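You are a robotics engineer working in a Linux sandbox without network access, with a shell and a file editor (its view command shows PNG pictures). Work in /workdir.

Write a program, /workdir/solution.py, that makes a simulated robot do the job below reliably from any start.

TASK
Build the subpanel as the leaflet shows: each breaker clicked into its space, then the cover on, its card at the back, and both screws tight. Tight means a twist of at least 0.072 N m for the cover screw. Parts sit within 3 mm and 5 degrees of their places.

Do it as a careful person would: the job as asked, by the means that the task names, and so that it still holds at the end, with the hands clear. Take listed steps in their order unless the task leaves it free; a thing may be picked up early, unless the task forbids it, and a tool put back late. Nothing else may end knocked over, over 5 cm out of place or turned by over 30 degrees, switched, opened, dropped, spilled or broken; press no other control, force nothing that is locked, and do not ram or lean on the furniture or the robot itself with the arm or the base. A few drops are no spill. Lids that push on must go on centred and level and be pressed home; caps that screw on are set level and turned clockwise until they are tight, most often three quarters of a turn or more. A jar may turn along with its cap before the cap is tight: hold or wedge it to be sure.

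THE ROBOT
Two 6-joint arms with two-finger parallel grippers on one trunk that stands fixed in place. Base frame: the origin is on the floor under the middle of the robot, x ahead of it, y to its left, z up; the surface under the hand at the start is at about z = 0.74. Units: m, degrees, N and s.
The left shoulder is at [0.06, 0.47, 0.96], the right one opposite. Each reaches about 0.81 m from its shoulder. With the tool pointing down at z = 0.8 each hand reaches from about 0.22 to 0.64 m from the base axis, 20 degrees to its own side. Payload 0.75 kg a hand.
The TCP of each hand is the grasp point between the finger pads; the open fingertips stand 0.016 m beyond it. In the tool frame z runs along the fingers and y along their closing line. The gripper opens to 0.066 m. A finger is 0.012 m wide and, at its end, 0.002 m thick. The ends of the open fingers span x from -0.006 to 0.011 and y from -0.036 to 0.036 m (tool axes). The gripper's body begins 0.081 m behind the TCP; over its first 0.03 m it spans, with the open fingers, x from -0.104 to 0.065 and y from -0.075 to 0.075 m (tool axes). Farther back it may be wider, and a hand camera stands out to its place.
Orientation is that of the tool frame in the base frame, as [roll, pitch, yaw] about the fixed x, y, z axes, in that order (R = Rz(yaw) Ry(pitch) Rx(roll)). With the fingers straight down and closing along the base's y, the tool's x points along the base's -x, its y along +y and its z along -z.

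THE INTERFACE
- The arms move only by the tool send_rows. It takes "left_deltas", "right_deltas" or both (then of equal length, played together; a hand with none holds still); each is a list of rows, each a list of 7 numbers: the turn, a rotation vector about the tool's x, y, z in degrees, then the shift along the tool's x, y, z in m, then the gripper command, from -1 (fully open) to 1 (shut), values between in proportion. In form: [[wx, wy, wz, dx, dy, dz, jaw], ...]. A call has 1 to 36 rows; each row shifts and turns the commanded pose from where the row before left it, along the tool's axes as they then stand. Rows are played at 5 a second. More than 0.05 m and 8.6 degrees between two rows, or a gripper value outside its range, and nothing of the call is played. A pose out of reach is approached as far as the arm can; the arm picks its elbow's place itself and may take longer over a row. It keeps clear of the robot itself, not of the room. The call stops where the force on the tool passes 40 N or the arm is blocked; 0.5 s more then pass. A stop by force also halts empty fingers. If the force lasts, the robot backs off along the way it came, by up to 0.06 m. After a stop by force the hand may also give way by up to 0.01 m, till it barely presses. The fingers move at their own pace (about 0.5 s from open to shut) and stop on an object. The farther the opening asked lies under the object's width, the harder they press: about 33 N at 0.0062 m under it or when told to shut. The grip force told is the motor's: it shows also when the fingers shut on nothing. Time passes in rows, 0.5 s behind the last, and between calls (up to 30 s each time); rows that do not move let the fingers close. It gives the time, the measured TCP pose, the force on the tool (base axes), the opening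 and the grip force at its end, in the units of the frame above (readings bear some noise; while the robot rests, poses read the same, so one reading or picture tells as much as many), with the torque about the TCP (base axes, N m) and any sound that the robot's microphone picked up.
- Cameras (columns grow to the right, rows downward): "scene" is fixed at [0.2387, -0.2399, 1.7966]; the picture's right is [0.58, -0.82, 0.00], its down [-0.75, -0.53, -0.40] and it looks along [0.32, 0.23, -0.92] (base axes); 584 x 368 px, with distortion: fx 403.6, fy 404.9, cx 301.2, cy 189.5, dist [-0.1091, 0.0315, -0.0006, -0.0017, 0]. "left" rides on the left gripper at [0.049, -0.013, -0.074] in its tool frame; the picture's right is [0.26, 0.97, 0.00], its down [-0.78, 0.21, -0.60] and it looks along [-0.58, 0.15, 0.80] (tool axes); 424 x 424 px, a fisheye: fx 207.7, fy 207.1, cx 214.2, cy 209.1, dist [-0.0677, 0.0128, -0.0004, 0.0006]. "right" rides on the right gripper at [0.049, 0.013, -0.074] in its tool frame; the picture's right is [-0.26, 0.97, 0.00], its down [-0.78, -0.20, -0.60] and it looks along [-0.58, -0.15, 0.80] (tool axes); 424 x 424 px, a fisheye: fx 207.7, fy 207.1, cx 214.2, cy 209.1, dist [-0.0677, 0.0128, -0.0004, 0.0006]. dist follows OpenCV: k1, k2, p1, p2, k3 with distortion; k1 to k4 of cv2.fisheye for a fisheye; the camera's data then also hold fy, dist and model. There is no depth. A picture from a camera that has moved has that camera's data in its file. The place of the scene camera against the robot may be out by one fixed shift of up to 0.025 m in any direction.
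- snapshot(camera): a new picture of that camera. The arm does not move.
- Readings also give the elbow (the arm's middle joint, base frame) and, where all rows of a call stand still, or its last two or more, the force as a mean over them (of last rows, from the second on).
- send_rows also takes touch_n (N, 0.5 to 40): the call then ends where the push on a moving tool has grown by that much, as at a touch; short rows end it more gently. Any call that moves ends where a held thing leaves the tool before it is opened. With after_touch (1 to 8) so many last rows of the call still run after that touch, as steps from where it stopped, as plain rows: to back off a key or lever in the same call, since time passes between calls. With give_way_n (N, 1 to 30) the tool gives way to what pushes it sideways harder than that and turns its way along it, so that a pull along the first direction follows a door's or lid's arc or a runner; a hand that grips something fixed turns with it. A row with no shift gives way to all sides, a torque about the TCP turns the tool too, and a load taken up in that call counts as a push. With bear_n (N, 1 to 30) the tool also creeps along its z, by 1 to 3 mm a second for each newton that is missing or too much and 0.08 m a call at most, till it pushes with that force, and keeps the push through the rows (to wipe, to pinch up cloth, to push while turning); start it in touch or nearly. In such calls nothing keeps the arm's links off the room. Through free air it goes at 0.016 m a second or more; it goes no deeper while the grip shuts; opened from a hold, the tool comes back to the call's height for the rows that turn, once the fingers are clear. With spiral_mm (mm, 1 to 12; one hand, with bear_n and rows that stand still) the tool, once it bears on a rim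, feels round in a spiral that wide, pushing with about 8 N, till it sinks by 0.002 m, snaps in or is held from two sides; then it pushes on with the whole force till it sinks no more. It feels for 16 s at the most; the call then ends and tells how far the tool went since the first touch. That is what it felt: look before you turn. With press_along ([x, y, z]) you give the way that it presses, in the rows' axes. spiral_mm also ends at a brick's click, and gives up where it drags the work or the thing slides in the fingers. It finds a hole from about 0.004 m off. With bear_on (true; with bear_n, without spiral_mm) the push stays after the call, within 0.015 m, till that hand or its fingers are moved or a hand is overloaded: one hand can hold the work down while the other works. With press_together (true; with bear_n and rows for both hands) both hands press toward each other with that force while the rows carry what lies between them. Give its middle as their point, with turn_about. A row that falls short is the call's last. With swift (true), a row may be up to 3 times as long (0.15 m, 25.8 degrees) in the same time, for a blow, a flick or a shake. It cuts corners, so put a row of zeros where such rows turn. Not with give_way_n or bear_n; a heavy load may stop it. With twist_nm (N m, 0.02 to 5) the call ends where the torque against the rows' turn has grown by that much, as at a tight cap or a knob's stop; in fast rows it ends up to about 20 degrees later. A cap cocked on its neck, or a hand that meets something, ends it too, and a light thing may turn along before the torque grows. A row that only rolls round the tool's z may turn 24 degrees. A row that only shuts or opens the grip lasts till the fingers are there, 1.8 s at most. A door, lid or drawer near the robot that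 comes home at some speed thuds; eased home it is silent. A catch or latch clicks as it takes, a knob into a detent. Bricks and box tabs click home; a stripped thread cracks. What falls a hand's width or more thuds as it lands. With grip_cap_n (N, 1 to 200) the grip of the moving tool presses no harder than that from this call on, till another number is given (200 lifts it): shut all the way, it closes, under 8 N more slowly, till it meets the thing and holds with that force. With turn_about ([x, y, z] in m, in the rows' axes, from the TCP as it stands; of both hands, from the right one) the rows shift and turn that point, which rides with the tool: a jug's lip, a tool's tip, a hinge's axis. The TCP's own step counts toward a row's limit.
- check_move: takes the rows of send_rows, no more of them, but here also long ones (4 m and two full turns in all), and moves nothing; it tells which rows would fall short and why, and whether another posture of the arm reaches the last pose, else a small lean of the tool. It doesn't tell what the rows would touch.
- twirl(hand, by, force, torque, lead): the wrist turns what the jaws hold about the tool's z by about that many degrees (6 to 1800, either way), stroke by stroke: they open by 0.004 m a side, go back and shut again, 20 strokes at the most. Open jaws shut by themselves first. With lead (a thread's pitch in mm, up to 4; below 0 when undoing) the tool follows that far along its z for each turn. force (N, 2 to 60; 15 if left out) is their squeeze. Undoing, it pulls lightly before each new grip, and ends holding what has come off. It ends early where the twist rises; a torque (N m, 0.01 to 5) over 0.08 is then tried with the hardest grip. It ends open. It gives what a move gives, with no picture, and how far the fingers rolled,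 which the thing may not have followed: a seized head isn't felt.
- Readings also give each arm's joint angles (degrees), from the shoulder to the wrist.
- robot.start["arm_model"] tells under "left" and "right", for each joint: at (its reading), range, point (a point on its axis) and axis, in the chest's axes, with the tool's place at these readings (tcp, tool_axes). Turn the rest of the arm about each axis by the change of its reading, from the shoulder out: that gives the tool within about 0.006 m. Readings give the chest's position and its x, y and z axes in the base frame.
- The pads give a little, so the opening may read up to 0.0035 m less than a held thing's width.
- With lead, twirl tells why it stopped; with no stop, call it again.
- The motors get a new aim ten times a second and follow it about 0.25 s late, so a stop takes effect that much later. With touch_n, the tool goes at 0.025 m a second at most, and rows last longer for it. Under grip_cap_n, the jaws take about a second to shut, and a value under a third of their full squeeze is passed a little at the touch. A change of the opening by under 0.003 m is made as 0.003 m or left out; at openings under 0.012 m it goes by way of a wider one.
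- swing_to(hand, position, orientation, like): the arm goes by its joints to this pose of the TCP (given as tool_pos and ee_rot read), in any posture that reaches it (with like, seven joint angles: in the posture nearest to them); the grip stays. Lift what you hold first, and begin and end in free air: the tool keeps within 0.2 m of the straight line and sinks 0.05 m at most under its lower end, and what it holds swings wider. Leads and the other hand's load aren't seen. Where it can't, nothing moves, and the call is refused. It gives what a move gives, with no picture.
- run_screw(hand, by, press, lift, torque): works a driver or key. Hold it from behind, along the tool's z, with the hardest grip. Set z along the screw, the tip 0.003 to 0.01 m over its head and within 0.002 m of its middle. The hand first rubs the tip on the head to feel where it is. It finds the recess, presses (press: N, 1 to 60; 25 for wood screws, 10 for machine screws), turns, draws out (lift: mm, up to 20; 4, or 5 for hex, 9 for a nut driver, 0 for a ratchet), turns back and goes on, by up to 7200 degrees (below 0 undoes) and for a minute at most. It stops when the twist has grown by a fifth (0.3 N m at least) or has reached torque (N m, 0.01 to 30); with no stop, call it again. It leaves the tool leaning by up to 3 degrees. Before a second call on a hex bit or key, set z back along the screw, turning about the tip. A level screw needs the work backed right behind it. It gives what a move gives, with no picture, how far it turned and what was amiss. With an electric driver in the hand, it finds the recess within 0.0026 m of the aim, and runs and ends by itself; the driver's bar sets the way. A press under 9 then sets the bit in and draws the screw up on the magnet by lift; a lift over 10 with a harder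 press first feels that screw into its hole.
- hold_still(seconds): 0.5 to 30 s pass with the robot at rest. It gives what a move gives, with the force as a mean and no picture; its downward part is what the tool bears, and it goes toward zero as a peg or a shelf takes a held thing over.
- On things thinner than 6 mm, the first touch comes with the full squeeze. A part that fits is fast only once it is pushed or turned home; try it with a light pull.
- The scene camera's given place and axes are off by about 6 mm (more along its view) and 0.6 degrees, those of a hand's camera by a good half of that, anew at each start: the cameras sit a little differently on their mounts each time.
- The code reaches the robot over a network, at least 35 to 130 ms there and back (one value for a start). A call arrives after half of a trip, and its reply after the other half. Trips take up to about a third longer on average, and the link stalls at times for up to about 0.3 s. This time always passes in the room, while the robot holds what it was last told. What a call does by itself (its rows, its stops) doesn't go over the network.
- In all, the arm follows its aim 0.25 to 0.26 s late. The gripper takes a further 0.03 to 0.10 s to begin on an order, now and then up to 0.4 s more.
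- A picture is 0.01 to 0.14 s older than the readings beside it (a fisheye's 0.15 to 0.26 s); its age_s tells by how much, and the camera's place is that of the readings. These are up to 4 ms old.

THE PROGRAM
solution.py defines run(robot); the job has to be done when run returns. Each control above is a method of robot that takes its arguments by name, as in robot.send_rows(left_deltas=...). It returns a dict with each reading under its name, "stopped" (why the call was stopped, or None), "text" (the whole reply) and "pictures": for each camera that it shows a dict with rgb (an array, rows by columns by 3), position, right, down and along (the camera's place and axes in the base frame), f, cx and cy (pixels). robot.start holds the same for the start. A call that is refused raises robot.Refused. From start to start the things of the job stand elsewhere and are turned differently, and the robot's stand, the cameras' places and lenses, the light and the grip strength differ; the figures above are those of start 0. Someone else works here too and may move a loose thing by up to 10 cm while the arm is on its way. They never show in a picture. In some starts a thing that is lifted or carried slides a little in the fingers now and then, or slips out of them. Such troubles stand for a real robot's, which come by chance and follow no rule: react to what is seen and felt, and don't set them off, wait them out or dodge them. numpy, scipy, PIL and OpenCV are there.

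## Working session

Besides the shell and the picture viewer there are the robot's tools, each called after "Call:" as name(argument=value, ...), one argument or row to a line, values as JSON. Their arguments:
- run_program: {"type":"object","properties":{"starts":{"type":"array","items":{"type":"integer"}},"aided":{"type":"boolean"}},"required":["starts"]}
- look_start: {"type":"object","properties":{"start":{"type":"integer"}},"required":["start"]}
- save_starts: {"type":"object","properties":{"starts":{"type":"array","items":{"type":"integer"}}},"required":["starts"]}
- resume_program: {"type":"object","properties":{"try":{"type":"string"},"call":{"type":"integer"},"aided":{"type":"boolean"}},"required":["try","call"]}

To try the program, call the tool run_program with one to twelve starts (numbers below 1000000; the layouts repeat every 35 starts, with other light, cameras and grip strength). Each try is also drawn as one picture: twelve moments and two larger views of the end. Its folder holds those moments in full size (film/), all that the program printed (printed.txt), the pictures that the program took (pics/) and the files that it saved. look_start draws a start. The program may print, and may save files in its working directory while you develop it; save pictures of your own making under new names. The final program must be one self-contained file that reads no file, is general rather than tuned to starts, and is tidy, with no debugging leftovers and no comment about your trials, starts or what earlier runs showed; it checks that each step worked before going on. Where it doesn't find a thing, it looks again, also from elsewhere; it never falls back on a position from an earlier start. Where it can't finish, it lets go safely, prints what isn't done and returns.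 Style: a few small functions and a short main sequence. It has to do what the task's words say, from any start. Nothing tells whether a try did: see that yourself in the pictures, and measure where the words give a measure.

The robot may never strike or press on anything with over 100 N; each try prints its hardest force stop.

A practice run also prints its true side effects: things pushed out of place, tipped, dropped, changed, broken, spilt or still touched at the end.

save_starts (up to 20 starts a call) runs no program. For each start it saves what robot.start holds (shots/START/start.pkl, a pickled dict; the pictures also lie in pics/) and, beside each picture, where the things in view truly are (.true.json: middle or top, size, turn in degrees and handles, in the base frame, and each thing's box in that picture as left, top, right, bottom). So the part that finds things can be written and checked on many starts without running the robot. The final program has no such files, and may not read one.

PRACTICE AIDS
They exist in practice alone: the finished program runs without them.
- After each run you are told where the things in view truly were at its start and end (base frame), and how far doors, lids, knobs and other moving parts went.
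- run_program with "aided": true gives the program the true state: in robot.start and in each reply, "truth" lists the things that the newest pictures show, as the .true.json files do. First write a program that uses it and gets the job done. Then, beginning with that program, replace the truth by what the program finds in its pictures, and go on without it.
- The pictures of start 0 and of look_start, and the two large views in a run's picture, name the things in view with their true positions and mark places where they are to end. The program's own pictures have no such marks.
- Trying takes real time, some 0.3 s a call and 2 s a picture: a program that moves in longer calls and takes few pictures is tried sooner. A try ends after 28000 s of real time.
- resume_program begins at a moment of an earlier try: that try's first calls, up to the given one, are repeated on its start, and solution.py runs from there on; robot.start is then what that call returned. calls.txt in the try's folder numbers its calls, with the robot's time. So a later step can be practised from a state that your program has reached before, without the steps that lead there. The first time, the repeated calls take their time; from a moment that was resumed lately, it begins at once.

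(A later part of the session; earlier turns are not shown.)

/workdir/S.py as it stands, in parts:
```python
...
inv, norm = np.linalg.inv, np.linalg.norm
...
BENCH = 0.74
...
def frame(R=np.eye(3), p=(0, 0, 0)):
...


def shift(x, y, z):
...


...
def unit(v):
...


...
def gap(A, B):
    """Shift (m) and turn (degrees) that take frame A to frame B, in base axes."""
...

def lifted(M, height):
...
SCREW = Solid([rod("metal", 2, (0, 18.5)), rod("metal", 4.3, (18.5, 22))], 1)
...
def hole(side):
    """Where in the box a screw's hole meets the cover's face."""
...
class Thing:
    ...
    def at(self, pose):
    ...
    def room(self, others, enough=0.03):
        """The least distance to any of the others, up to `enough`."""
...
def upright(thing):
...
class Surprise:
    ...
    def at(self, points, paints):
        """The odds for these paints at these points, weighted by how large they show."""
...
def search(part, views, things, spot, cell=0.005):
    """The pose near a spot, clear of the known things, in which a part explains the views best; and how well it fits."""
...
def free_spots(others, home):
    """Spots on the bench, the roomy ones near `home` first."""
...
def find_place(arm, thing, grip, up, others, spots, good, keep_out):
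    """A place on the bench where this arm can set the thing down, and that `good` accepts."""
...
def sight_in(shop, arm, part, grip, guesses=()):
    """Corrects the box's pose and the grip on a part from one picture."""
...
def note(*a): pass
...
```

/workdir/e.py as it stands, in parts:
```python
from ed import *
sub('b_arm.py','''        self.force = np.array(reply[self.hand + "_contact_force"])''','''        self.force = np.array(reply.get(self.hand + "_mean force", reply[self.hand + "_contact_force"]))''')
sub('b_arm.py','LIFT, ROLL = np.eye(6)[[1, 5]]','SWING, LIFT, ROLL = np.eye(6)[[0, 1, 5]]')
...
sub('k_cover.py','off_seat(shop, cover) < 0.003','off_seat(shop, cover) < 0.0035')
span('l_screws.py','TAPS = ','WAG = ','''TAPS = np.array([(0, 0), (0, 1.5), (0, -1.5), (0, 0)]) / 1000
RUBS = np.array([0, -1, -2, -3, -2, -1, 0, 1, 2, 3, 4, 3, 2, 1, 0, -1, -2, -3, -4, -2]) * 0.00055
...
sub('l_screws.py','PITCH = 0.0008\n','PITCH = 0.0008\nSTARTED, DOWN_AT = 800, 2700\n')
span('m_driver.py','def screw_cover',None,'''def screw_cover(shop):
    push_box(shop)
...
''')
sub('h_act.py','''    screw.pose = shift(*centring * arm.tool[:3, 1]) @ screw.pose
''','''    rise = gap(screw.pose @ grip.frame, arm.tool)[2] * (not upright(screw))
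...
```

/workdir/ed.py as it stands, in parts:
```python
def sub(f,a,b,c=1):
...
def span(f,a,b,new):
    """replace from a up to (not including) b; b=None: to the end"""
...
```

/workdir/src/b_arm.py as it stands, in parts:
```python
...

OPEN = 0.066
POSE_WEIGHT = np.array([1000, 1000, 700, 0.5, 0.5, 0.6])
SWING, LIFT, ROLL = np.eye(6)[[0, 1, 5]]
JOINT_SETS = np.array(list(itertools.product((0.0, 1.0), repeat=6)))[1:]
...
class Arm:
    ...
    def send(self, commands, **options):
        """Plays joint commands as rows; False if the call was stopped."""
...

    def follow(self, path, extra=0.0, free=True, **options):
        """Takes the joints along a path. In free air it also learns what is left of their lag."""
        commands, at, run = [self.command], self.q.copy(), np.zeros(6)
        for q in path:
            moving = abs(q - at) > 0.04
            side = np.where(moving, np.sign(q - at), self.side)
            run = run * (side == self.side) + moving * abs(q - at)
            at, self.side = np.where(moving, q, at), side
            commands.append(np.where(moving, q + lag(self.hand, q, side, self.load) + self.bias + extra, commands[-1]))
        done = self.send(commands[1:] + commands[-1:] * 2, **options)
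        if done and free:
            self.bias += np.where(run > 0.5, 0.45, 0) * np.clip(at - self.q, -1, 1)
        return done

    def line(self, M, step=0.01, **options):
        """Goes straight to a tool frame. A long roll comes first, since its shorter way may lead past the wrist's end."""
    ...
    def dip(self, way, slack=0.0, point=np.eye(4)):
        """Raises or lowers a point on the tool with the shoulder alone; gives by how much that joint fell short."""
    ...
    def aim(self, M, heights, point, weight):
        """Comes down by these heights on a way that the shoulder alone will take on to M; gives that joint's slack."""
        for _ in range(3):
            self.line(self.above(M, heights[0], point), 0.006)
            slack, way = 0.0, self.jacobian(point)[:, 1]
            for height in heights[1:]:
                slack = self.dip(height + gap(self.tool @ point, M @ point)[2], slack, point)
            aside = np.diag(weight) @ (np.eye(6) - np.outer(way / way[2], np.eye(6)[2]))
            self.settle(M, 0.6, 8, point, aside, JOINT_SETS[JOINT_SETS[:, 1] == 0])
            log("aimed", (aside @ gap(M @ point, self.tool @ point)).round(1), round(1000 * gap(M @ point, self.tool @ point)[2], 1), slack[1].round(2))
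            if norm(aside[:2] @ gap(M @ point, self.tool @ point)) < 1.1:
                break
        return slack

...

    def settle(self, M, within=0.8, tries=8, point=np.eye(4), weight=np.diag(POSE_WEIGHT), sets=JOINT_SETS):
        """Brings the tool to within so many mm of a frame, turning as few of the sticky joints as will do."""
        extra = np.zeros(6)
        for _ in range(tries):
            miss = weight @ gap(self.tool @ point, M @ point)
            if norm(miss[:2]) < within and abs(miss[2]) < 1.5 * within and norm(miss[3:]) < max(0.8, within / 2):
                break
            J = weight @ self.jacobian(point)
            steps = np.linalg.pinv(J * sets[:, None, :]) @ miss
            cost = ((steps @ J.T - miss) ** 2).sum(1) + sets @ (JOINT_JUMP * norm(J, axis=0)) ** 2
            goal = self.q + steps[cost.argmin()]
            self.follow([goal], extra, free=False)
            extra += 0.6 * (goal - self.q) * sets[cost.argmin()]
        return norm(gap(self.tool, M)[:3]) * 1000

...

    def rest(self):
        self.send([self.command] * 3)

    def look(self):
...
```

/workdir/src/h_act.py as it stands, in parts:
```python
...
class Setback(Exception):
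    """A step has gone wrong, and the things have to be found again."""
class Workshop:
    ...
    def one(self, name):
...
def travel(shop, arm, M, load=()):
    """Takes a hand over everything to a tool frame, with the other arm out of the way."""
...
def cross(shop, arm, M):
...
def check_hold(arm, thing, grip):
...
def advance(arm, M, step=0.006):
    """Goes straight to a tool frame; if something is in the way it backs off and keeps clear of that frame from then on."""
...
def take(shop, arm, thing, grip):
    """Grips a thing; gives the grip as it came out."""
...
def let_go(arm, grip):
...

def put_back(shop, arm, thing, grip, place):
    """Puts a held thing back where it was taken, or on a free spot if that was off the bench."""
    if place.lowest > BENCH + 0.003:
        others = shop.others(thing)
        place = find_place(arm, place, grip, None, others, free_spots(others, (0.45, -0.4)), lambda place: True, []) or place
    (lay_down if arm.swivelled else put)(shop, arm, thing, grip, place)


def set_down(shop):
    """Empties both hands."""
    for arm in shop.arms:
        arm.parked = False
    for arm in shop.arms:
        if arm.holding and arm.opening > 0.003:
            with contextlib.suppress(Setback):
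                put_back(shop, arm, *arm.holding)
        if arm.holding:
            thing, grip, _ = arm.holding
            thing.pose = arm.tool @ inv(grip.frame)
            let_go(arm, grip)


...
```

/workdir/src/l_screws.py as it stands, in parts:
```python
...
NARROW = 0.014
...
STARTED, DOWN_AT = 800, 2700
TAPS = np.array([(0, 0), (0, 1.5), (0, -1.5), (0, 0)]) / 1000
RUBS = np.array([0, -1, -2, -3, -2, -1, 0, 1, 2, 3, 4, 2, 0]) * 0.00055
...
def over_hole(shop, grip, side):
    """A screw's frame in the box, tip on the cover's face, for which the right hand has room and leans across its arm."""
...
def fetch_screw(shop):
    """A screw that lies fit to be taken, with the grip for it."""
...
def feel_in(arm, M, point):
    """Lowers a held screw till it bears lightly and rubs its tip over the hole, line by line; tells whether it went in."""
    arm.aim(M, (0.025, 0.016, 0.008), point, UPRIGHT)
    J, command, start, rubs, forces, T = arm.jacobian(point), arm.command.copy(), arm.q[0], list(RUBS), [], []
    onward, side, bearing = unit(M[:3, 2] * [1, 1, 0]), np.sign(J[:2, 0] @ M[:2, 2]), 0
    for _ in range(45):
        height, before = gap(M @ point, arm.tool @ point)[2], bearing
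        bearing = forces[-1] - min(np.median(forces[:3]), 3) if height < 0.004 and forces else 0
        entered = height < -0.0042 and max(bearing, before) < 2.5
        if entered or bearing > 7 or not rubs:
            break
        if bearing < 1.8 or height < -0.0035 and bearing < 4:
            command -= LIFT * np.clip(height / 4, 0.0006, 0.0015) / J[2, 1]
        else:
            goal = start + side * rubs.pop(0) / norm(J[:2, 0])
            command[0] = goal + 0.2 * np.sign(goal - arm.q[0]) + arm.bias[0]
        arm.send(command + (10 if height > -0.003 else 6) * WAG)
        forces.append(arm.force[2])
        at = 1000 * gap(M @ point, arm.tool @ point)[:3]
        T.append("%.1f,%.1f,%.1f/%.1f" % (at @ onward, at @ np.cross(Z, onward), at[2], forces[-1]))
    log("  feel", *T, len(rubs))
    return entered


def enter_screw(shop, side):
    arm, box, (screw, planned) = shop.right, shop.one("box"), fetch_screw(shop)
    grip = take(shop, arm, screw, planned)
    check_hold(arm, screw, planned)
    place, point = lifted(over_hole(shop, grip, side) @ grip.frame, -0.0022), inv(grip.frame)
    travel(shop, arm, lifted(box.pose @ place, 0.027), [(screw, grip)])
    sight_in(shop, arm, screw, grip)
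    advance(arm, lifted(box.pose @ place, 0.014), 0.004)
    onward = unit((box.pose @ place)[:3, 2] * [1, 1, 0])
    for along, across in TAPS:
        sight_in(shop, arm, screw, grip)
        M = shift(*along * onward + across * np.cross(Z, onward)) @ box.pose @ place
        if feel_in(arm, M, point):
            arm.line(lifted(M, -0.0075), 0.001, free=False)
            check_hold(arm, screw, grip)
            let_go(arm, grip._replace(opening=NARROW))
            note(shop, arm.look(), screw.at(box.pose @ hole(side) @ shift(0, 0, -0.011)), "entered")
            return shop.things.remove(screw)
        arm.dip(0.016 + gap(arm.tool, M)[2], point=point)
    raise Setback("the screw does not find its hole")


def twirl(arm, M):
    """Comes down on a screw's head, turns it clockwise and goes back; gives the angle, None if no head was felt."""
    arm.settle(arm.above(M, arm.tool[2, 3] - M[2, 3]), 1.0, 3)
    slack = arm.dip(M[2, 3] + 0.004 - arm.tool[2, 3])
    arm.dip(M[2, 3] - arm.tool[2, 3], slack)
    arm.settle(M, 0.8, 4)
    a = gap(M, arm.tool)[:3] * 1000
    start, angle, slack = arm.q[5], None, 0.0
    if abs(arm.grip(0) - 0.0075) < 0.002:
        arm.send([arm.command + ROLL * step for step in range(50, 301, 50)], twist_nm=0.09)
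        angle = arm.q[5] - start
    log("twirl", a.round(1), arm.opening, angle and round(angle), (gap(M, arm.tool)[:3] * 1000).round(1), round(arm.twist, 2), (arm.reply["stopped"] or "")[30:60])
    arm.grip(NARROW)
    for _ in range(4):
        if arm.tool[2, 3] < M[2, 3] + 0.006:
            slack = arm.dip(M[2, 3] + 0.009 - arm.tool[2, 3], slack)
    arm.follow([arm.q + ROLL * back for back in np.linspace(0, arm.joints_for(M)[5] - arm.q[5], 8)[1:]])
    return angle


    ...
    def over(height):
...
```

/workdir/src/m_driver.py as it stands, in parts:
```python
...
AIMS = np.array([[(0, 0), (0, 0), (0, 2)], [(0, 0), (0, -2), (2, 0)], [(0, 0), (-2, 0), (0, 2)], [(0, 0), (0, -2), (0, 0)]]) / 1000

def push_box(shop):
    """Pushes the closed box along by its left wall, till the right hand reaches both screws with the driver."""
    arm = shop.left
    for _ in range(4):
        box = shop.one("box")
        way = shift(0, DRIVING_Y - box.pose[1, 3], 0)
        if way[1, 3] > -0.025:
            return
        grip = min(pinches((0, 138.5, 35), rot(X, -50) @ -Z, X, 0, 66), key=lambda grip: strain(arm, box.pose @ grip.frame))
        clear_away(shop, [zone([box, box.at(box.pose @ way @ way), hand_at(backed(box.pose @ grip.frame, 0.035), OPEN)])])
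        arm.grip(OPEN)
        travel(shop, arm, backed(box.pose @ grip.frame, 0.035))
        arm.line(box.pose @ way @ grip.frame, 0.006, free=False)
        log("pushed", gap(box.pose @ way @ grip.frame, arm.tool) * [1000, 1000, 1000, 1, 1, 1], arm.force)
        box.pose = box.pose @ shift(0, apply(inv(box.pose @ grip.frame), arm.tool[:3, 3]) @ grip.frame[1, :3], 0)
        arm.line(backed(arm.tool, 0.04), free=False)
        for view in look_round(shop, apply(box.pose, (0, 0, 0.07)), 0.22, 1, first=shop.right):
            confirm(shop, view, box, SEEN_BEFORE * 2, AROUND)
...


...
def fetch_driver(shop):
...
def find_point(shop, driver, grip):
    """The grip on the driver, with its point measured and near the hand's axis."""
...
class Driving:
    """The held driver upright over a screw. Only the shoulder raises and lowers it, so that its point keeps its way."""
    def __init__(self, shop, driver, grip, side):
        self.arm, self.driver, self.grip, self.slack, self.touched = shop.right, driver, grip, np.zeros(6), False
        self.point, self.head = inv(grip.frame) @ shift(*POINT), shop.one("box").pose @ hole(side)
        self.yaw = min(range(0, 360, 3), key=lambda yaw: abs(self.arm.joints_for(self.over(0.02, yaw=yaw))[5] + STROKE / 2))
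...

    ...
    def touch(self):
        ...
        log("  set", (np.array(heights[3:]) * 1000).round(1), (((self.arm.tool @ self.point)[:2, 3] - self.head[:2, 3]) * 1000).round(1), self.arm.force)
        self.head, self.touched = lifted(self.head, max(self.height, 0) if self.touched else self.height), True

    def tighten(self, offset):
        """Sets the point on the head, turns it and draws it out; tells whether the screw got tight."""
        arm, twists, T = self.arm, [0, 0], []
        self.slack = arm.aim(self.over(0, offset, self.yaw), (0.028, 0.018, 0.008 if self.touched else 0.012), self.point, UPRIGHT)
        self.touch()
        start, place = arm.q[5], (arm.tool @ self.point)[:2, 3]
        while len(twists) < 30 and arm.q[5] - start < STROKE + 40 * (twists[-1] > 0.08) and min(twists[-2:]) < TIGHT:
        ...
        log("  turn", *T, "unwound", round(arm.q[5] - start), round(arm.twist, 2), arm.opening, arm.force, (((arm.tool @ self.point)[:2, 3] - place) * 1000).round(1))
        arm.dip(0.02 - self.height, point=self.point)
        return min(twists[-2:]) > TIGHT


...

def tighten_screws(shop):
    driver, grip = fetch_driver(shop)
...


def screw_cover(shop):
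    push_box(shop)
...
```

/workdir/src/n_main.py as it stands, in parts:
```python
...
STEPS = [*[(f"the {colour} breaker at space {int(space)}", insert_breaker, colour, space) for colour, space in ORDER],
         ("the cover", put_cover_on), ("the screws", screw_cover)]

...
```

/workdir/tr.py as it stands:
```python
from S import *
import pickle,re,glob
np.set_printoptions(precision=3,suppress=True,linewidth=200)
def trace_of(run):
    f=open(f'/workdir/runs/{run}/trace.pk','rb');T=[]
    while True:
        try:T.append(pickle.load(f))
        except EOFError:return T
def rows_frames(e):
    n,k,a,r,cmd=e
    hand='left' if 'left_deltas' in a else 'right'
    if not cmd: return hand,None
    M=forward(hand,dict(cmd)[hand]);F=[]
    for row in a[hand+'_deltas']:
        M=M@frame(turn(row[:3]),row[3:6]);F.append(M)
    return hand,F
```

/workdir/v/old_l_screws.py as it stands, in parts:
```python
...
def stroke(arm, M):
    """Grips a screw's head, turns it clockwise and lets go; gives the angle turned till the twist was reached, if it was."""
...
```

```bash
cd /workdir && cat t_creep4.py; cat t_dry.py | head -60; cat m_res.py; cat m_full.py; cat dev.py
```

```text
import glob,re,numpy as np
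for p in sorted(glob.glob('runs/05[12]_*/log.txt')):
    run=p.split('/')[1];L=open(p).read().split('\n');tap=0
    for i,l in enumerate(L):
        if ' facing ' in l: tap=0
        if '  feel ' in l:
            st=np.array([[float(x) for x in re.split('[,/]',w)] for w in l.split('feel')[1].split()[:-1]]);tap+=1
            b=st[:,3]-min(3,np.median(st[:3,3]))
            if '051' in run:
                m=re.search(r'\((\d+), (8[12]\d)\)',L[i+1]);lab=('T' if ' True' in L[i+1] else 'f')+(f'{m[1]}' if m else '')
            else: lab='f' if 'entered' not in L[i+1] else ('X' if 'None' in next(x for x in L[i:] if 'twirl' in x) else 'T')
            if (b>1.8).sum()>3 or tap>1: print(run[9:],tap,lab,' '.join(f"{h:.1f}"+('*' if x>2.5 else "'" if x>1.8 else '') for h,x in zip(st[:,2],b) if h<2.5 or x>1.8))
import dev,S,sys
from dev import *
from ds import get,named
shop0=dev.restore('046_start53/cp_in-1')
ev=[];E=np.load('v/errors.npy')
def take(shop,arm,t,g): 
    M=t.pose@g.frame;ev.append(f"{np.degrees(np.arcsin(abs(M[:3,1]@t.pose[:3,2]))):.0f}");return g
def put(shop,arm,t,g,p): t.pose=p.pose
S.take,S.put=take,put
S.shove=lambda *a: False
rng=np.random.default_rng(0)
for s in map(int,sys.argv[1:]):
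    V,th,T=get(s);h=named(T,'cover screw holder')[0]
    base=[t for t in shop0.things if t.name in('box','driver','stand')]+[t for t in th if t.name=='leaflet']
    base.append(Thing('holder',HOLDER,frame(rot(Z,h['yaw']+90),[*h['centre'][:2],BENCH])))
    c=max((np.array(t['centre']) for t in named(T,'cover screw')),key=lambda c:norm(c[:2]-SHOULDER['right'][:2]))
    for k in range(8):
        res=[]
        for yaw in range(0,360,30):
            shop0.right.error[:6]=E[rng.integers(len(E))]
            sc=resting(Thing('screw',SCREW,frame(rot(Y,82))),c+rng.normal(0,.003,3),yaw)
            shop0.things=[t.at(t.pose) for t in base]+[sc];ev.clear()
            try: S.fetch_screw(shop0);res.append('+'.join(ev) or '-')
            except Setback: res.append('X')
        print(s,*res,flush=True)
import S,dev,os
from dev import *
@guarded
def run(robot):
    shop=restore('046_start54/cp_7')
    tap=S.tap_in;todo=[0,1]
    def t(arm,M):
        if todo and todo.pop(0):
            arm.grip(.02);arm.line(lifted(arm.tool,.02));arm.grip(0);log('FORCED DROP screw');raise Setback('forced')
        return tap(arm,M)
    def t2(arm,M):
        if todo and todo.pop(0):
            arm.line(shift(.006,0,0)@arm.tool);arm.grip(.02);arm.line(lifted(arm.tool,.02));arm.grip(0);log('FORCED DROP screw');raise Setback('forced')
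        return tap(arm,M)
    S.tap_in=t2
    print(persist(shop,screw_cover))
    for a in shop.arms: park(shop,a)
import S,dev
from dev import *
@guarded
def run(robot):
    S.run(robot)
"""dev harness: logging, checkpoints, resume"""
import S,pickle,os,time,traceback,copy
from S import *
np.set_printoptions(precision=4,suppress=True,linewidth=200)
MM=np.array([1000,1000,1000,1,1,1])
class Counting:
    def __init__(s,r): s._r=r;s.n=0;s.start=r.start;s.Refused=r.Refused;s.t=0;s.truth=[];s.seen={}
    def __getattr__(s,k):
        f=getattr(s._r,k)
        def g(**a):
            s.n+=1
            if s.n>CAP: raise RuntimeError("call cap")
            r=f(**a);s.t=r.get('t',s.t)
            pickle.dump((s.n,k,a,{x:y for x,y in r.items() if x not in('pictures','truth')},[(x.hand,x.command) for x in ARMS]),TR);TR.flush()
            if k=='snapshot': s.truth=r.get('truth',[]);s.seen.update({(t['name'],tuple(t['centre'])):t for t in s.truth})
            elif r.get('stopped') or 'heard' in r['text'] or 'out of reach' in r['text']:
                log('   !!',k,r.get('stopped') or '',*[l[:150] for l in r['text'].split('\n') if 'heard' in l or 'out of reach' in l])
            return r
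        return g
CAP=2300;ARMS=[];TR=None;R=None;LOG=None;VS=None;NV=0
def log(*a): print(f'[{R.n} {R.t:.0f}s]',*a,file=LOG,flush=True)
def g1(A,B): return (gap(A,B)*MM).round(1)
def note(shop,view,thing,tag,value='',before=None,pose=None):
    global NV
    pose=thing.pose if pose is None and thing is not None else pose;ex=[]
    if view is not None:
        v=copy.copy(view);v.__dict__.pop('tones',0);v.__dict__.pop('clear',0)
        v.tag=f'{NV} {tag} {thing.name if thing else ""}';v.things=([thing.at(thing.pose)] if thing else [])+[o.at(o.pose) for o in shop.things if o is not thing];v.truth=R.truth
        v.things=[(t.name,t.pose,None if t.solid in S.SOLIDS.values() or t.name in('screw','holder','stand') else t.solid.parts) for t in v.things]
        pickle.dump(v,VS);VS.flush();ex.append(f'v{NV}');NV+=1
        if thing is not None and R.truth:
            t=min(R.truth,key=lambda t:norm(t['centre']-thing.middle));ex.append(f"truth {t['name']} {((t['centre']-thing.middle)*1e3).round(1)} tilt {t['tilt']}")
    log(tag,thing.name if thing else '',np.round(value,4) if not isinstance(value,str) else value,'' if before is None else g1(before,pose),*ex)
NS=0
def keep(views,shop):
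    global NS
    W=[copy.copy(v) for v in views]
    for v in W: v.__dict__.pop('tones',0);v.__dict__.pop('clear',0)
    pickle.dump((W,{a.hand:a.mount for a in shop.arms},{a.hand:a.error for a in shop.arms},list(R.seen.values()),shop.things,shop.kit),open(f'survey{NS}.pkl','wb'));NS+=1;R.seen={}
    ARMS[:]=shop.arms
def checkpoint(shop,tag):
    for a in shop.arms: a.robot=None
    pickle.dump((R.n,shop),open(f'cp_{tag}.pkl','wb'));log('CHECKPOINT',tag)
    for a in shop.arms: a.robot=R
def restore(path):
    n,shop=pickle.load(open(f'/workdir/runs/{path}.pkl','rb'))
    for a in shop.arms: a.robot=R
    for t in shop.things+shop.kit:
        for s in list(S.SOLIDS.values())+[S.SCREW,S.HOLDER,S.STAND]:
            if len(s.parts)==len(t.solid.parts) and [p for p,_ in s.parts]==[p for p,_ in t.solid.parts]: t.solid=s
    ARMS[:]=shop.arms
    if 'screws' not in shop.__dict__: shop.screws={s:'entered' if s in shop.entered else 'loose' for s in (-1,1)}
    for a in shop.arms: a.read(a.reply);a.__dict__.setdefault('carried',());a.__dict__.setdefault('swivelled',False)
    return shop
def begin(robot):
    global R,LOG,VS,TR
    TR=open('trace.pk','wb')
    R=Counting(robot);LOG=open('log.txt','w');VS=open('views.pk','wb');S.note=note;S.checkpoint=checkpoint;S.log=log;S.keep=keep
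    return R
def guarded(f):
    def run(robot):
        try: f(begin(robot))
        except Exception as e: log(traceback.format_exc());print('EXC',repr(e)[:200])
        print('calls',R.n,'t',round(R.t),'cpu',round(time.process_time()))
    return run
```

```bash
cd /workdir && python3 t_creep4.py | cut -c1-260
```

```text
100 1 T12 2.0 1.6 1.4* 0.6 -0.2 -0.6 -0.9' -0.9 -0.8 -0.6* -1.0* -1.0* -1.1* -1.1' -1.2' -1.2* -1.3' -1.5' -1.6' -1.7 -1.8* -1.8' -1.9' -2.0' -2.2 -2.7 -3.2 -3.3 -3.7 -4.4
100 1 T2 2.1 1.8 0.7 0.4 0.4 0.3' 0.5* 0.5* 0.2' -0.6 -1.5 -2.0 -2.8 -3.2 -3.5 -4.0 -4.8
49 1 f2 2.3 1.4 0.6 0.2 0.2 0.1' 0.1* -0.3 -0.5* -0.2* -0.2* -0.3* -0.4* -0.5* -0.6* -0.8* -0.9* -1.0* -1.1* -1.1* -1.2* -1.1* -1.2* -1.2* -1.3* -1.3' -1.5*
49 2 T1 2.2 1.3 0.9 0.2 0.1 -0.7 -1.1 -1.2* -1.4* -1.1* -1.5 -2.0 -2.1 -2.4 -3.3 -3.7 -4.4
49 1 f2 2.4 2.4 2.4* 2.0* 2.2* 2.1* 2.0' 2.2* 1.8' 1.9* 1.8* 1.7' 1.8' 1.8* 1.8 1.8* 1.7* 1.6' 1.5' 1.4' 1.4' 1.3' 1.4 0.6 -0.3 -0.7 -0.7' -1.1*
49 2 f1 1.4 1.1 0.6 -0.3 -0.7 -0.8* -0.8 -0.9 -1.0 -1.2' -1.2 -1.3 -1.5* -1.7* -1.8* -1.9 -2.0* -2.1* -2.3* -2.4* -2.5' -2.6 -2.7* -2.8* -2.8* -2.9* -3.0* -3.1* -3.1 -3.1* -3.2* -3.2*
49 3 T2 2.0 1.0 0.5 -0.7 -1.1 -1.3' -2.2 -2.6 -3.3 -4.3
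54 1 f15 1.9 1.6 1.0 0.2 -0.4 -1.0 -1.3 -1.3 -1.5* -1.6 -1.5* -1.5* -1.5* -1.6 -1.7* -1.9* -2.0' -2.2* -2.3 -2.5* -2.8* -2.7 -2.9* -3.4 -3.5* -3.5 -3.4* -3.5' -3.6* -4.0* -4.1* -4.2* -4.4* -4.4* -4.5* -4.5* -4.6* -4.8* -5.2*
54 2 T36 2.3 1.8 1.5 0.6 0.3 -1.0 -1.2 -1.5 -1.6 -2.6 -2.9 -3.3 -3.4 -3.5' -3.3' -3.3* -3.3* -3.3* -3.4* -3.6* -3.7* -3.7* -3.8* -4.0* -4.6* -6.0
54 1 f2 2.4 2.4 1.5 1.1 1.0 -0.3 -0.8 -0.7 -0.8' -0.9' -0.8 -0.9 -1.0' -1.0' -1.1* -1.2' -1.6' -1.6* -1.5 -1.5* -1.7* -2.1' -2.1 -2.2 -2.4 -2.5* -2.7* -2.7 -2.8* -2.9* -3.3 -3.3* -3.5* -3.5* -3.6* -3.8* -3.9' -3.8* -3.9*
54 2 T15 2.1 1.7 1.5 0.5 -0.5 -0.6 -1.2 -1.5 -1.8 -1.9' -2.0* -1.9' -2.0' -2.0 -1.9* -2.2* -2.1* -2.1 -2.2* -2.2* -2.5* -2.6* -2.8* -3.1' -3.1* -3.1* -3.3' -3.3* -3.4 -3.5' -3.8 -4.1* -4.2'
55 1 f6 1.8 0.9 0.0 -0.2 -0.1 -0.2' -0.3 -0.4 -0.6* -0.7* -0.7* -0.9' -1.1* -1.1 -1.2 -1.3* -1.6' -1.6* -1.7* -1.8' -2.0 -2.1* -2.3' -2.4 -2.6* -2.6* -2.7* -2.7* -2.8 -3.0 -3.0 -3.2' -3.2* -3.3* -3.4*
55 2 f6 1.9 1.3 0.3 -0.2 -0.7 -1.1 -1.3 -1.3 -1.7' -1.5 -1.7 -2.3 -3.1 -3.3' -3.5* -3.5' -3.4 -3.5 -3.4* -3.5* -3.6* -3.5* -3.6* -3.7* -3.8* -4.0* -4.0* -4.0* -4.0* -4.2* -4.3* -4.2* -4.3* -4.4* -4.6* -4.7* -4.7* -4.8* -4.8* -4.9* -5.0*
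55 3 T7 1.9 1.4 1.2 -0.2 -0.6 -1.3 -1.9 -2.4 -2.8 -2.7 -2.8' -3.3 -4.6
87 1 f6 2.9* 2.7* 2.7* 3.0* 3.0* 2.8* 2.8* 2.8* 2.9* 3.0* 2.7* 2.7* 2.6* 2.6*
87 2 T7 2.3 2.1 1.5 1.1 0.9* 0.6* -0.2 -0.4 -0.7 -1.7 -1.8 -2.6 -3.5 -3.9 -4.5
124 1 T 1.9 1.7 1.2 1.3 1.2* 1.1' 0.6 -0.4 -1.1 -1.2 -1.2 -1.4* -1.5* -1.4* -1.3* -1.3' -1.8 -2.0 -1.9 -2.2* -2.4* -2.6' -2.9 -3.2' -3.4 -3.5* -3.8* -3.9* -4.1* -5.0' -5.8
127 1 f 1.9 1.6 1.0 -0.1 -0.0 -0.5 -0.6 -0.8 -0.8* -0.7* -0.8* -0.9 -1.2* -1.3* -1.5* -1.9' -1.9 -2.2* -2.5* -2.6* -2.6* -2.6' -2.5' -2.8*
127 2 f 1.7 1.0 0.7 0.1 -0.4 -0.6 -0.6' -0.7' -0.7' -0.5' -0.6' -0.6' -0.7* -0.7' -1.0' -1.0' -1.1 -1.4* -1.2' -1.2' -1.2*
127 3 f 1.5 0.6 0.0 -0.3 -0.6 -1.0 -1.0 -1.0 -1.3' -1.4* -1.7' -1.2' -1.2* -1.7* -1.9* -1.9 -2.0* -2.0* -2.2' -2.6 -3.1* -2.9' -2.8' -2.9'
127 4 X 1.9 1.3 1.0 0.8 0.1 -0.3 -1.6 -1.9 -2.1 -2.7 -3.6 -3.6 -3.6' -3.6* -3.9* -4.0* -4.4* -5.2* -5.5* -5.7* -7.0* -7.5* -8.6* -9.2 -9.9'
127 1 f 2.4 1.9 1.6 0.5 -0.2 -0.4 -0.9 -1.7 -2.0 -2.0' -2.0 -2.1* -2.2* -2.2' -2.3 -2.3* -2.5' -2.6' -2.5* -2.5* -2.7* -2.8 -3.1 -3.1* -3.2* -3.6* -3.7
127 2 f 2.4 1.9 0.4 0.0 0.0 -0.5 -0.9 -1.3 -1.3 -1.5* -1.6* -1.5* -1.5* -1.5* -1.4* -1.7' -2.0* -1.9* -1.9' -2.3 -2.3 -2.4* -2.5 -2.6' -3.0* -2.8*
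127 3 X 1.9 2.0 1.2 0.3 -0.3 -0.7 -1.5 -1.9 -2.3 -2.6 -2.9 -3.8 -3.7' -3.8' -3.9* -4.0* -4.1* -4.6* -5.1* -5.7* -6.0* -6.4* -6.7* -7.6* -8.1* -9.0* -9.9' -10.4'
127 1 f 2.2 2.0 1.0 0.6 0.6 -0.7 -1.3 -1.3 -1.3* -1.4 -1.5 -1.7* -1.8* -1.8' -1.7* -1.9* -2.0* -2.1* -2.2' -2.4' -2.6 -2.7* -2.8' -2.8' -2.6
127 2 f 2.4 1.5 1.2 0.8 0.3 -0.2 -0.8 -1.2 -1.9 -2.7 -3.1 -3.0 -3.0' -2.8 -3.0* -3.1 -3.1' -3.3* -3.4* -3.4* -3.4* -3.5* -3.5* -3.6* -3.6* -3.7* -4.0* -4.3' -4.4* -4.4* -4.6*
127 3 X 2.2 1.3 0.8 -0.3 -0.6 -1.1 -1.8 -2.3 -2.3 -2.4 -3.8 -4.5
130 1 f 3.5* 2.8* 3.1* 2.5* 2.4* 2.2' 2.2' 2.1* 2.1* 2.0* 1.8* 1.6 1.4* 1.5' 1.5
130 2 T 1.8 1.3 0.2 -0.0 -0.5 -0.7 -1.0 -1.8 -2.3 -2.7 -3.4 -4.1 -4.5
133 1 X 2.4 1.8 1.5 0.7 0.2 -0.1 -0.8 -1.7 -1.7 -1.8 -1.8' -1.9 -2.1* -2.3* -2.4* -2.4' -2.6 -2.8* -2.9 -3.0* -3.2* -3.3 -3.6 -3.7* -4.2* -4.4' -4.7
133 1 f 1.0 1.0 0.9 0.8' 0.8' 0.8* 0.8* 0.7* 0.7* 0.5* 0.5* 0.5* 0.4* 0.3* 0.4 0.3* 0.2* 0.2'
133 2 f 2.0 1.1 0.9 0.5 0.5' 0.3' 0.1' 0.0* 0.0 -0.1 -0.2 -0.2* -0.3* -1.3 -2.4 -2.4 -2.6 -2.9* -2.7' -3.1 -3.2' -3.4* -3.3* -3.5* -3.4 -3.6 -3.7 -3.9* -4.2* -4.1*
133 3 X 2.4 1.1 0.6 0.5 -0.1 -0.6 -1.3 -1.7 -2.2 -2.4' -2.3* -2.4 -2.3 -2.4* -2.5* -2.4* -2.9* -2.8* -3.1' -3.5 -3.6' -3.7* -3.8* -4.3 -5.7* -5.8' -6.3'
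136 1 T 2.4 1.9 1.6 0.9 0.5 -0.0 -0.0* 0.3* 0.2' 0.1* 0.2 0.1* 0.2* 0.0* 0.1* 0.0* -2.1 -2.0* -2.7 -3.2 -4.2
```

```bash
cd /workdir && python3 - <<'E'
from tr import *
for run,lo,hi in (('052_start126',1303,1310),('052_start127',1724,1730)):
    T=trace_of(run)
    for n,k,a,r,cmd in T:
        if lo<=n<=hi:
            if k=='snapshot': print(n,k);continue
            rows=a.get('right_deltas')
            print(n,k,len(rows) if rows else '',np.round(rows[0],4) if rows else '',r['right_tool_pos'],r['right_contact_force'],r['right_width'],r['right_grip_force'],(r['stopped'] or '')[:150])
E
grep -n -B3 -A6 "56\." runs/052_start126/log.txt | grep -A8 -B8 '!!' | cut -c1-500 | head -30
```

```text
1303 send_rows 15 [ 0.077  0.036  5.073 -0.    -0.     0.001  1.   ] [0.3643, -0.3095, 0.838] [-2.1, 0.6, 0.6] 0.008 29.6 
1304 send_rows 15 [ 0.076  0.038  3.073 -0.    -0.     0.001  1.   ] [0.3643, -0.3095, 0.8375] [-2.1, 0.9, 2.0] 0.008 29.4 
1305 send_rows 15 [ 0.076  0.038  3.073 -0.    -0.     0.001  1.   ] [0.3646, -0.3094, 0.8366] [-4.6, 0.1, 1.7] 0.008 29.0 
1306 send_rows 10 [-0.087 -0.25  -0.497 -0.002  0.     0.002  1.   ] [0.3652, -0.3089, 0.8337] [-2.7, -2.0, 2.2] 0.008 29.2 
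1307 send_rows 2 [-0.     0.     0.    -0.    -0.    -0.     0.576] [0.3692, -0.3091, 0.8361] [1.5, -0.2, 1.0] 0.0192 0.2 stopped in row 1 (right hand): the force on the tool passed its limit at 56 N (the readings are from after the stop); the commanded pose is now the me
1308 send_rows 8 [-0.901 -0.655 -0.805  0.006  0.002 -0.017  0.576] [0.3756, -0.3321, 0.8639] [-2.0, 1.2, -4.2] 0.0141 0.1 
1309 snapshot
1310 send_rows 2 [ 0.    -0.     0.     0.     0.     0.     0.576] [0.376, -0.3321, 0.8642] [-1.7, 0.5, -4.4] 0.0141 0.1 
1724 send_rows 3 [ 0.028  0.001  0.199 -0.001 -0.003 -0.     0.576] [0.3183, -0.2895, 0.8487] [3.0, 1.1, -1.8] 0.0139 0.0 
1725 send_rows 4 [-1.047 -1.906 -0.063 -0.004  0.002  0.012  0.576] [0.3158, -0.2911, 0.8399] [-0.5, -0.8, 1.4] 0.0139 0.0 
1726 send_rows 4 [-0.174 -0.318 -0.011 -0.001  0.     0.002  0.576] [0.3151, -0.2916, 0.8365] [-0.4, -1.6, 2.8] 0.0139 0.0 
1727 send_rows 2 [-0.  0.  0. -0. -0.  0.  1.] [0.3156, -0.2912, 0.8368] [1.7, 1.4, 1.0] 0.0083 0.2 stopped in row 1 (right hand): the force on the tool passed its limit at 40 N (the readings are from after the stop); the commanded pose is now the me
1728 send_rows 36 [ 0.    -0.     8.333  0.     0.     0.     1.   ] [0.3162, -0.2921, 0.8369] [-2.5, -0.7, 0.5] 0.0026 33.3 stopped in row 8 (right hand): the torque grew by the amount asked; the commanded pose is now the measured one
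1729 send_rows 2 [-0.    -0.    -0.     0.    -0.     0.     0.576] [0.3166, -0.2924, 0.837] [-1.3, -0.8, 0.6] 0.0139 0.0 
1730 send_rows 4 [ 2.5    0.597  0.055  0.002 -0.005 -0.014  0.576] [0.3201, -0.2893, 0.8487] [2.3, 0.5, -2.3] 0.0139 0.1 
```

```bash
cd /workdir; for r in runs/04[4-9]_* runs/05*; do grep -H -o -E "passed its limit at [0-9]+ N" $r/calls.txt 2>/dev/null; done | awk '{print $1,$5}' | sed 's/calls.txt:passed//' | awk '$2>44' | head -30; head -5 runs/052_start126/calls.txt
```

```text
1 1.0 s send_rows
2 2.1 s send_rows
3 2.9 s swing_to
4 6.3 s send_rows
5 7.5 s send_rows
```

```bash
cd /workdir && cat > t_spk.py <<'E'
from tr import *
import sys
for p in sorted(glob.glob('runs/04[0-9]_*')+glob.glob('runs/05*')):
    run=p.split('/')[1]
    try: T=trace_of(run)
    except Exception as e: continue
    for i,(n,k,a,r,cmd) in enumerate(T):
        m=re.search(r'limit at (\d+) N',r.get('stopped') or '')
        if m:
            h='left' if 'left_deltas' in a else 'right'
            rows=np.array(a.get(h+'_deltas',[[0]*7]))
            prev=next((x[3] for x in T[i-1::-1] if x[1]!='snapshot'),r) if i else r
            print(run,n,h,m[1],'N',re.search(r'row \d+',r['stopped'])[0] if 'row' in r['stopped'] else '',len(rows),'move',round(abs(rows[:,3:6]).sum()*1000),'jaw',rows[0,6].round(2),'w',prev[h+'_width'],r[h+'_width'],r[h+'_tool_pos'])
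E
python3 t_spk.py
```

```text
044_start9 91 right 40 N row 18 36 move 0 jaw 0.58 w 0.0141 0.0141 [0.3013, -0.2953, 0.8333]
046_start35 1513 right 73 N row 18 36 move 0 jaw 0.52 w 0.016 0.016 [0.304, -0.3043, 0.8324]
046_start47 398 right 40 N row 3 3 move 5 jaw 1.0 w 0.0433 0.0434 [0.3208, -0.1238, 0.8431]
046_start54 675 right 108 N row 8 8 move 0 jaw 0.52 w 0.0158 0.0158 [0.3046, -0.2909, 0.833]
048_start72 1550 right 45 N row 6 7 move 59 jaw -1.0 w 0.066 0.0651 [0.3124, -0.1649, 0.8231]
048_start72 2291 right 40 N row 3 3 move 12 jaw -1.0 w 0.064 0.0641 [0.3073, -0.1698, 0.8094]
048_start73 751 left 40 N row 16 22 move 174 jaw -1.0 w 0.0659 0.0659 [0.3548, 0.0306, 0.7769]
048_start79 1245 left 40 N row 22 23 move 174 jaw -1.0 w 0.0658 0.0658 [0.3381, -0.0042, 0.7656]
048_start79 1455 right 40 N row 1 2 move 0 jaw 1.0 w 0.014 0.0053 [0.3169, -0.2942, 0.8368]
048_start79 1630 right 40 N row 1 2 move 0 jaw 1.0 w 0.0136 0.0049 [0.3149, -0.294, 0.8371]
048_start80 730 left 40 N row 22 23 move 175 jaw -1.0 w 0.0657 0.0657 [0.3487, 0.0007, 0.7687]
048_start80 1616 right 40 N row 1 2 move 0 jaw 1.0 w 0.0141 0.0044 [0.3259, -0.0432, 0.8374]
049_start86 890 right 45 N row 3 3 move 5 jaw 1.0 w 0.0027 0.0027 [0.3491, -0.2987, 0.9021]
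049_start86 894 right 46 N row 3 3 move 6 jaw 1.0 w 0.0027 0.0027 [0.3482, -0.3008, 0.9145]
049_start86 896 right 45 N row 9 29 move 96 jaw 1.0 w 0.0027 0.0027 [0.3483, -0.2989, 0.9141]
051_start100 577 right 42 N row 1 2 move 0 jaw 1.0 w 0.0124 0.0 [0.339, -0.2955, 0.8412]
051_start54 1007 right 48 N row 36 36 move 752 jaw -1.0 w 0.066 0.066 [0.329, -0.4713, 0.8294]
051_start79 845 right 40 N row 3 4 move 55 jaw 0.58 w 0.014 0.0136 [0.3218, -0.0546, 0.8328]
051_start91 910 right 40 N row 3 4 move 48 jaw 0.58 w 0.0139 0.0139 [0.3398, -0.2964, 0.8326]
052_start124 611 left 40 N row 19 23 move 173 jaw -1.0 w 0.0657 0.0657 [0.3449, 0.0157, 0.7735]
052_start125 551 right 40 N row 3 36 move 895 jaw 1.0 w 0.0612 0.06 [0.6569, -0.2549, 0.8011]
052_start126 1307 right 56 N row 1 2 move 0 jaw 0.58 w 0.008 0.0192 [0.3692, -0.3091, 0.8361]
052_start127 1727 right 40 N row 1 2 move 0 jaw 1.0 w 0.0139 0.0083 [0.3156, -0.2912, 0.8368]
052_start130 1671 right 40 N row 32 33 move 632 jaw 1.0 w 0.0311 0.0316 [0.3004, -0.4163, 0.9167]
052_start131 825 left 40 N row 22 24 move 186 jaw -1.0 w 0.0657 0.0657 [0.3367, 0.0069, 0.7683]
```

```bash
cd /workdir && python3 t_drv.py 052 | cut -c1-230 | head -90
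```

```text
124 
  (3,-10 L170-3 w31.6) 0.2>-1.1 TIGHT@71; 
  (6,-8 L167-2 w31.3) 1.1>-0.3 TIGHT@33;
125 
  (7,-1 L170-1 w31.0) -0.2>-0.3 TIGHT@133; 
  (7,-1 L170+0 w31.0) 3.7>0.1 max0.04; -2.>-3.0 TIGHT@58;
126 
  (9,-1 L169-1 w31.4) -0.7>-3.9 max0.04; -3.7>-5.1 max0.05; -4.7>-4.7 max0.07; 
  (4,-6 L169-3 w31.4) 0.9>-4.0 max0.05; -1.2>-5.1 max0.10; -5.3>-5.2 max0.08; 
  (19,-5 L166-2 w27.5) SETBACK 
  (-2,-0 L173-7 w29.1) 
  (-2,-0 L165-0 w0.0) SETBACK 
  (5,1 L170-1 w31.4) -1.5>-0.2 TIGHT@42; 
  (5,1 L170+0 w31.4) -0.6>-3.1 TIGHT@101;
127
128 
  (3,10 L170-4 w31.4) 2.2>-4.9 max0.09; -4.3>-5.5 max0.07; -5.3>-5.6 max0.10; 
  (-4,1 L167-1 w31.2) 0.2>-1.6 TIGHT@115; 
  (-5,2 L166-1 w30.0) -1.5>-4.8 max0.15; SETBACK SETBACK 
  (-3,1 L173-1 w31.0) 5.>-3.1 TIGHT@104;
129 
  (6,-5 L170-2 w31.3) 0.5>-0.9 TIGHT@58; 
  (6,-4 L168+0 w31.3) 0.8>-1.1 TIGHT@78;
130 
  (3,7 L170-5 w31.5) 5.8>-4.3 max0.06; -2.>-2.7 max0.06; -1.2>-1.7 max0.05; 
  (-11,1 L165+5 w31.1) 7.4>-3.5 TIGHT@127; 
  (-10,1 L170+3 w31.1) 11.2>-1.2 max0.04; -0.5>-0.5 max0.05; -2.3>-3.6 TIGHT@103;
131 
  (3,-2 L170-4 w31.3) 1.1>-0.2 TIGHT@28; 
  (2,-0 L166-2 w31.3) 2.4>-2.8 TIGHT@70;
132 
  (5,-1 L170-2 w31.5) 1.6>-1.3 TIGHT@88; 
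  (4,-0 L168+0 w31.2) 1.2>-3.3 TIGHT@144;
133 
  (9,-1 L169+0 w31.2) 1.9>0.0 max0.06; -2.>-3.2 TIGHT@60; 
  (9,-1 L170-0 w31.2) 1.9>-2.7 max0.01; -4.2>-4.7 max0.04; -0.7>-0.6 max0.05; 
  (10,-1 L170-0 w31.2) 1.9>-0.3 max0.03; -0.>-0.5 max0.05; -0.2>-3.6 TIGHT@159;
135 
  (6,-10 L170-2 w31.5) 1.1>-2.4 max0.03; -0.3>-4.6 max0.05; -4.9>-6.1 max0.11; 
  (19,-14 L168-2 w31.5) 
  (0,-9 L166-0 w31.3) 1.8>-0.2 max0.01; -0.2>-0.5 max0.02; -2.6>-3.3 TIGHT@110; 
  (2,-9 L166+0 w31.3) -1.9>0.1 TIGHT@33;
136 
  (8,3 L170+0 w31.4) 1.1>-2.9 TIGHT@96; 
  (8,2 L170-0 w31.4) 3.2>-5.1 TIGHT@128;
```

```bash
cd /workdir && cat ed.py && python3 - <<'E'
from ed import *
# --- aim: wait for the creep
sub('b_arm.py','def follow(self, path, extra=0.0, free=True, **options):','def follow(self, path, extra=0.0, free=True, wait=2, **options):')
sub('b_arm.py','done = self.send(commands[1:] + commands[-1:] * 2, **options)','done = self.send(commands[1:] + commands[-1:] * wait, **options)')
sub('b_arm.py','''            self.settle(M, 0.6, 8, point, aside, JOINT_SETS[JOINT_SETS[:, 1] == 0])
''','''            self.rest(CREEP)
            self.settle(M, 0.6, 8, point, aside, JOINT_SETS[JOINT_SETS[:, 1] == 0], CREEP)
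''')
sub('b_arm.py','''            if norm(aside[:2] @ gap(M @ point, self.tool @ point)) < 1.1:
                break''','''            miss = gap(M @ point, self.tool @ point)
            if norm(aside[:2] @ miss) < 1.0 and miss[2] > heights[-1] / 2:
                break''')
sub('b_arm.py','weight=np.diag(POSE_WEIGHT), sets=JOINT_SETS):','weight=np.diag(POSE_WEIGHT), sets=JOINT_SETS, wait=2):')
sub('b_arm.py','self.follow([goal], extra, free=False)','self.follow([goal], extra, False, wait)')
sub('b_arm.py','''    def rest(self):
        self.send([self.command] * 3)''','''    def rest(self, rows=3):
        self.send([self.command] * rows)''')
sub('b_arm.py','OPEN = 0.066\n','OPEN = 0.066\nCREEP = 10\n')

# --- screws
sub('l_screws.py','TAPS = np.array([(0, 0), (0, 1.5), (0, -1.5), (0, 0)]) / 1000','TAPS = np.array([0, -0.8, 0, 1.2, -1.5]) / 1000')
sub('l_screws.py','if entered or bearing > 7 or not rubs:','if entered or not rubs or bearing > (2.5 if height < -0.0032 and len(rubs) < len(RUBS) - 2 else 7):')
span('l_screws.py','def enter_screw','def twirl','''def offer_screw(shop, screw, grip, side, across):
    """Brings the held screw over its hole, feels it in and lets go; tells whether it went in."""
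    arm, box = shop.right, shop.one("box")
    place, point = lifted(over_hole(shop, grip, side) @ grip.frame, -0.0022), inv(grip.frame)
    travel(shop, arm, lifted(box.pose @ place, 0.027), [(screw, grip)])
    sight_in(shop, arm, screw, grip)
    advance(arm, lifted(box.pose @ place, 0.014), 0.004)
    sight_in(shop, arm, screw, grip)
    M = shift(*across * unit(np.cross(Z, (box.pose @ place)[:3, 2]))) @ box.pose @ place
    if not feel_in(arm, M, point):
        arm.dip(0.016 + gap(arm.tool, M)[2], point=point)
        return False
    arm.line(lifted(M, -0.0075), 0.001, free=False)
    check_hold(arm, screw, grip)
    let_go(arm, grip._replace(opening=NARROW))
    note(shop, arm.look(), screw.at(box.pose @ hole(side) @ shift(0, 0, -0.011)), "entered")
    return True


def enter_screw(shop, side):
    """Sets a screw into a hole. A miss shifts it in the fingers, so it is then laid down and taken afresh."""
    for across in TAPS:
        screw, planned = fetch_screw(shop)
        grip = take(shop, shop.right, screw, planned)
        check_hold(shop.right, screw, planned)
        if offer_screw(shop, screw, grip, side, across):
            return shop.things.remove(screw)
        put_back(shop, shop.right, *shop.right.holding)
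    raise Setback("the screw does not find its hole")


''')
span('h_act.py','def put_back','def set_down','''def put_back(shop, arm, thing, grip, place):
    """Puts a held thing back where it was taken, or on a free spot if that was off the bench or too tight."""
    others, standing = shop.others(thing), thing.name == "screw" and upright(place)
    if standing or place.lowest > BENCH + 0.003 or arm.swivelled and place.room(others) < 0.025:
        up = unit(unit(-grip.frame[:3, 2] * [1, 1, 0]) + 0.14 * Z) if standing else None
        place = find_place(arm, place, grip, up, others, free_spots(others, (0.45, -0.45)), lambda place: True, []) or place
    (lay_down if arm.swivelled else put)(shop, arm, thing, grip, place)


''')

# --- driver
span('m_driver.py','AIMS = ','def push_box','''AIMS = np.array([(0, 0), (0, 0), (0, 0), (0, 1.5), (0, -1.5), (0, 0), (1.5, 0), (-1.5, 0), (0, 0), (0, 0)]) / 1000


''')
sub('m_driver.py','''        self.arm, self.driver, self.grip, self.slack, self.touched = shop.right, driver, grip, np.zeros(6), False
''','''        self.arm, self.driver, self.grip, self.slack = shop.right, driver, grip, np.zeros(6)
        self.strokes, self.on_head = 0, True
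''')
sub('m_driver.py','self.head, self.touched = lifted(self.head, max(self.height, 0) if self.touched else self.height), True','self.head = lifted(self.head, max(self.height, 0) if self.strokes else self.height)')
sub('m_driver.py','def tighten(self, offset):','def stroke(self, offset):')
sub('m_driver.py','0.008 if self.touched else 0.012','0.008 if self.strokes else 0.012')
sub('m_driver.py','start, place = arm.q[5], (arm.tool @ self.point)[:2, 3]','start, place = arm.q[5], (self.over(0, offset) @ self.point)[:2, 3]')
sub('m_driver.py','''        arm.dip(0.02 - self.height, point=self.point)
''','''        self.strokes, self.on_head = self.strokes + 1, self.height > -0.002
        arm.dip(0.02 - self.height, point=self.point)
''')
span('m_driver.py','def tighten_screws','def screw_cover','''def tighten(shop, driver, grip, side):
    """Tightens one screw, measuring the driver's point anew whenever it has slid off the head; gives the grip."""
    work = None
    for offset in AIMS:
        if not (work and work.on_head and work.strokes < 3):
            grip = find_point(shop, driver, grip)
            work = Driving(shop, driver, grip, side)
        if work.stroke(offset):
            shop.screws[side] = "tight"
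            return grip
    shop.screws[side] = "loose"
    shop.kit.append(Thing("screw", SCREW, np.eye(4)))
    raise Setback("a screw does not get tight")


def tighten_screws(shop):
    driver, grip = fetch_driver(shop)
    take(shop, shop.right, driver, grip)
    for side in reversed(shop.screws):
        if shop.screws[side] != "tight":
            grip = tighten(shop, driver, grip, side)


def put_driver_down(shop):
    if shop.right.holding:
        put_back(shop, shop.right, *shop.right.holding)


''')
sub('n_main.py','("the screws", screw_cover)]','("the screws", screw_cover), ("putting the screwdriver down", put_driver_down)]')
E
python3 build.py; grep -n "def upright" -A4 src/*.py; grep -n "UPS =" -A4 src/*.py; grep -n "touched" src/*.py
```

```text
def sub(f,a,b,c=1):
    f='/workdir/src/'+f if '/' not in f and f[1]=='_' else f
    s=open(f).read(); assert s.count(a)>=1,(f,a); assert c==0 or s.count(a)==1,(f,a,s.count(a)); open(f,'w').write(s.replace(a,b))
def span(f,a,b,new):
    """replace from a up to (not including) b; b=None: to the end"""
    f='/workdir/src/'+f; s=open(f).read(); i=s.index(a); j=len(s) if b is None else s.index(b,i+1); open(f,'w').write(s[:i]+new+s[j:])
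src/f_find.py:213:def upright(thing):
src/f_find.py-214-    return thing.pose[2, 2] > 0.9
src/f_find.py-215-
src/f_find.py-216-
src/f_find.py-217-def on_cover(screw):
src/f_find.py:14:UPS = {"driver": [X], **{colour: [Z, -Y, Y, X, -X] for colour in COLOURS}}
src/f_find.py-15-
src/f_find.py-16-
src/f_find.py-17-def likeness(tones, paint):
src/f_find.py-18-    """How well tones fit a paint, from 0 to 1."""
```

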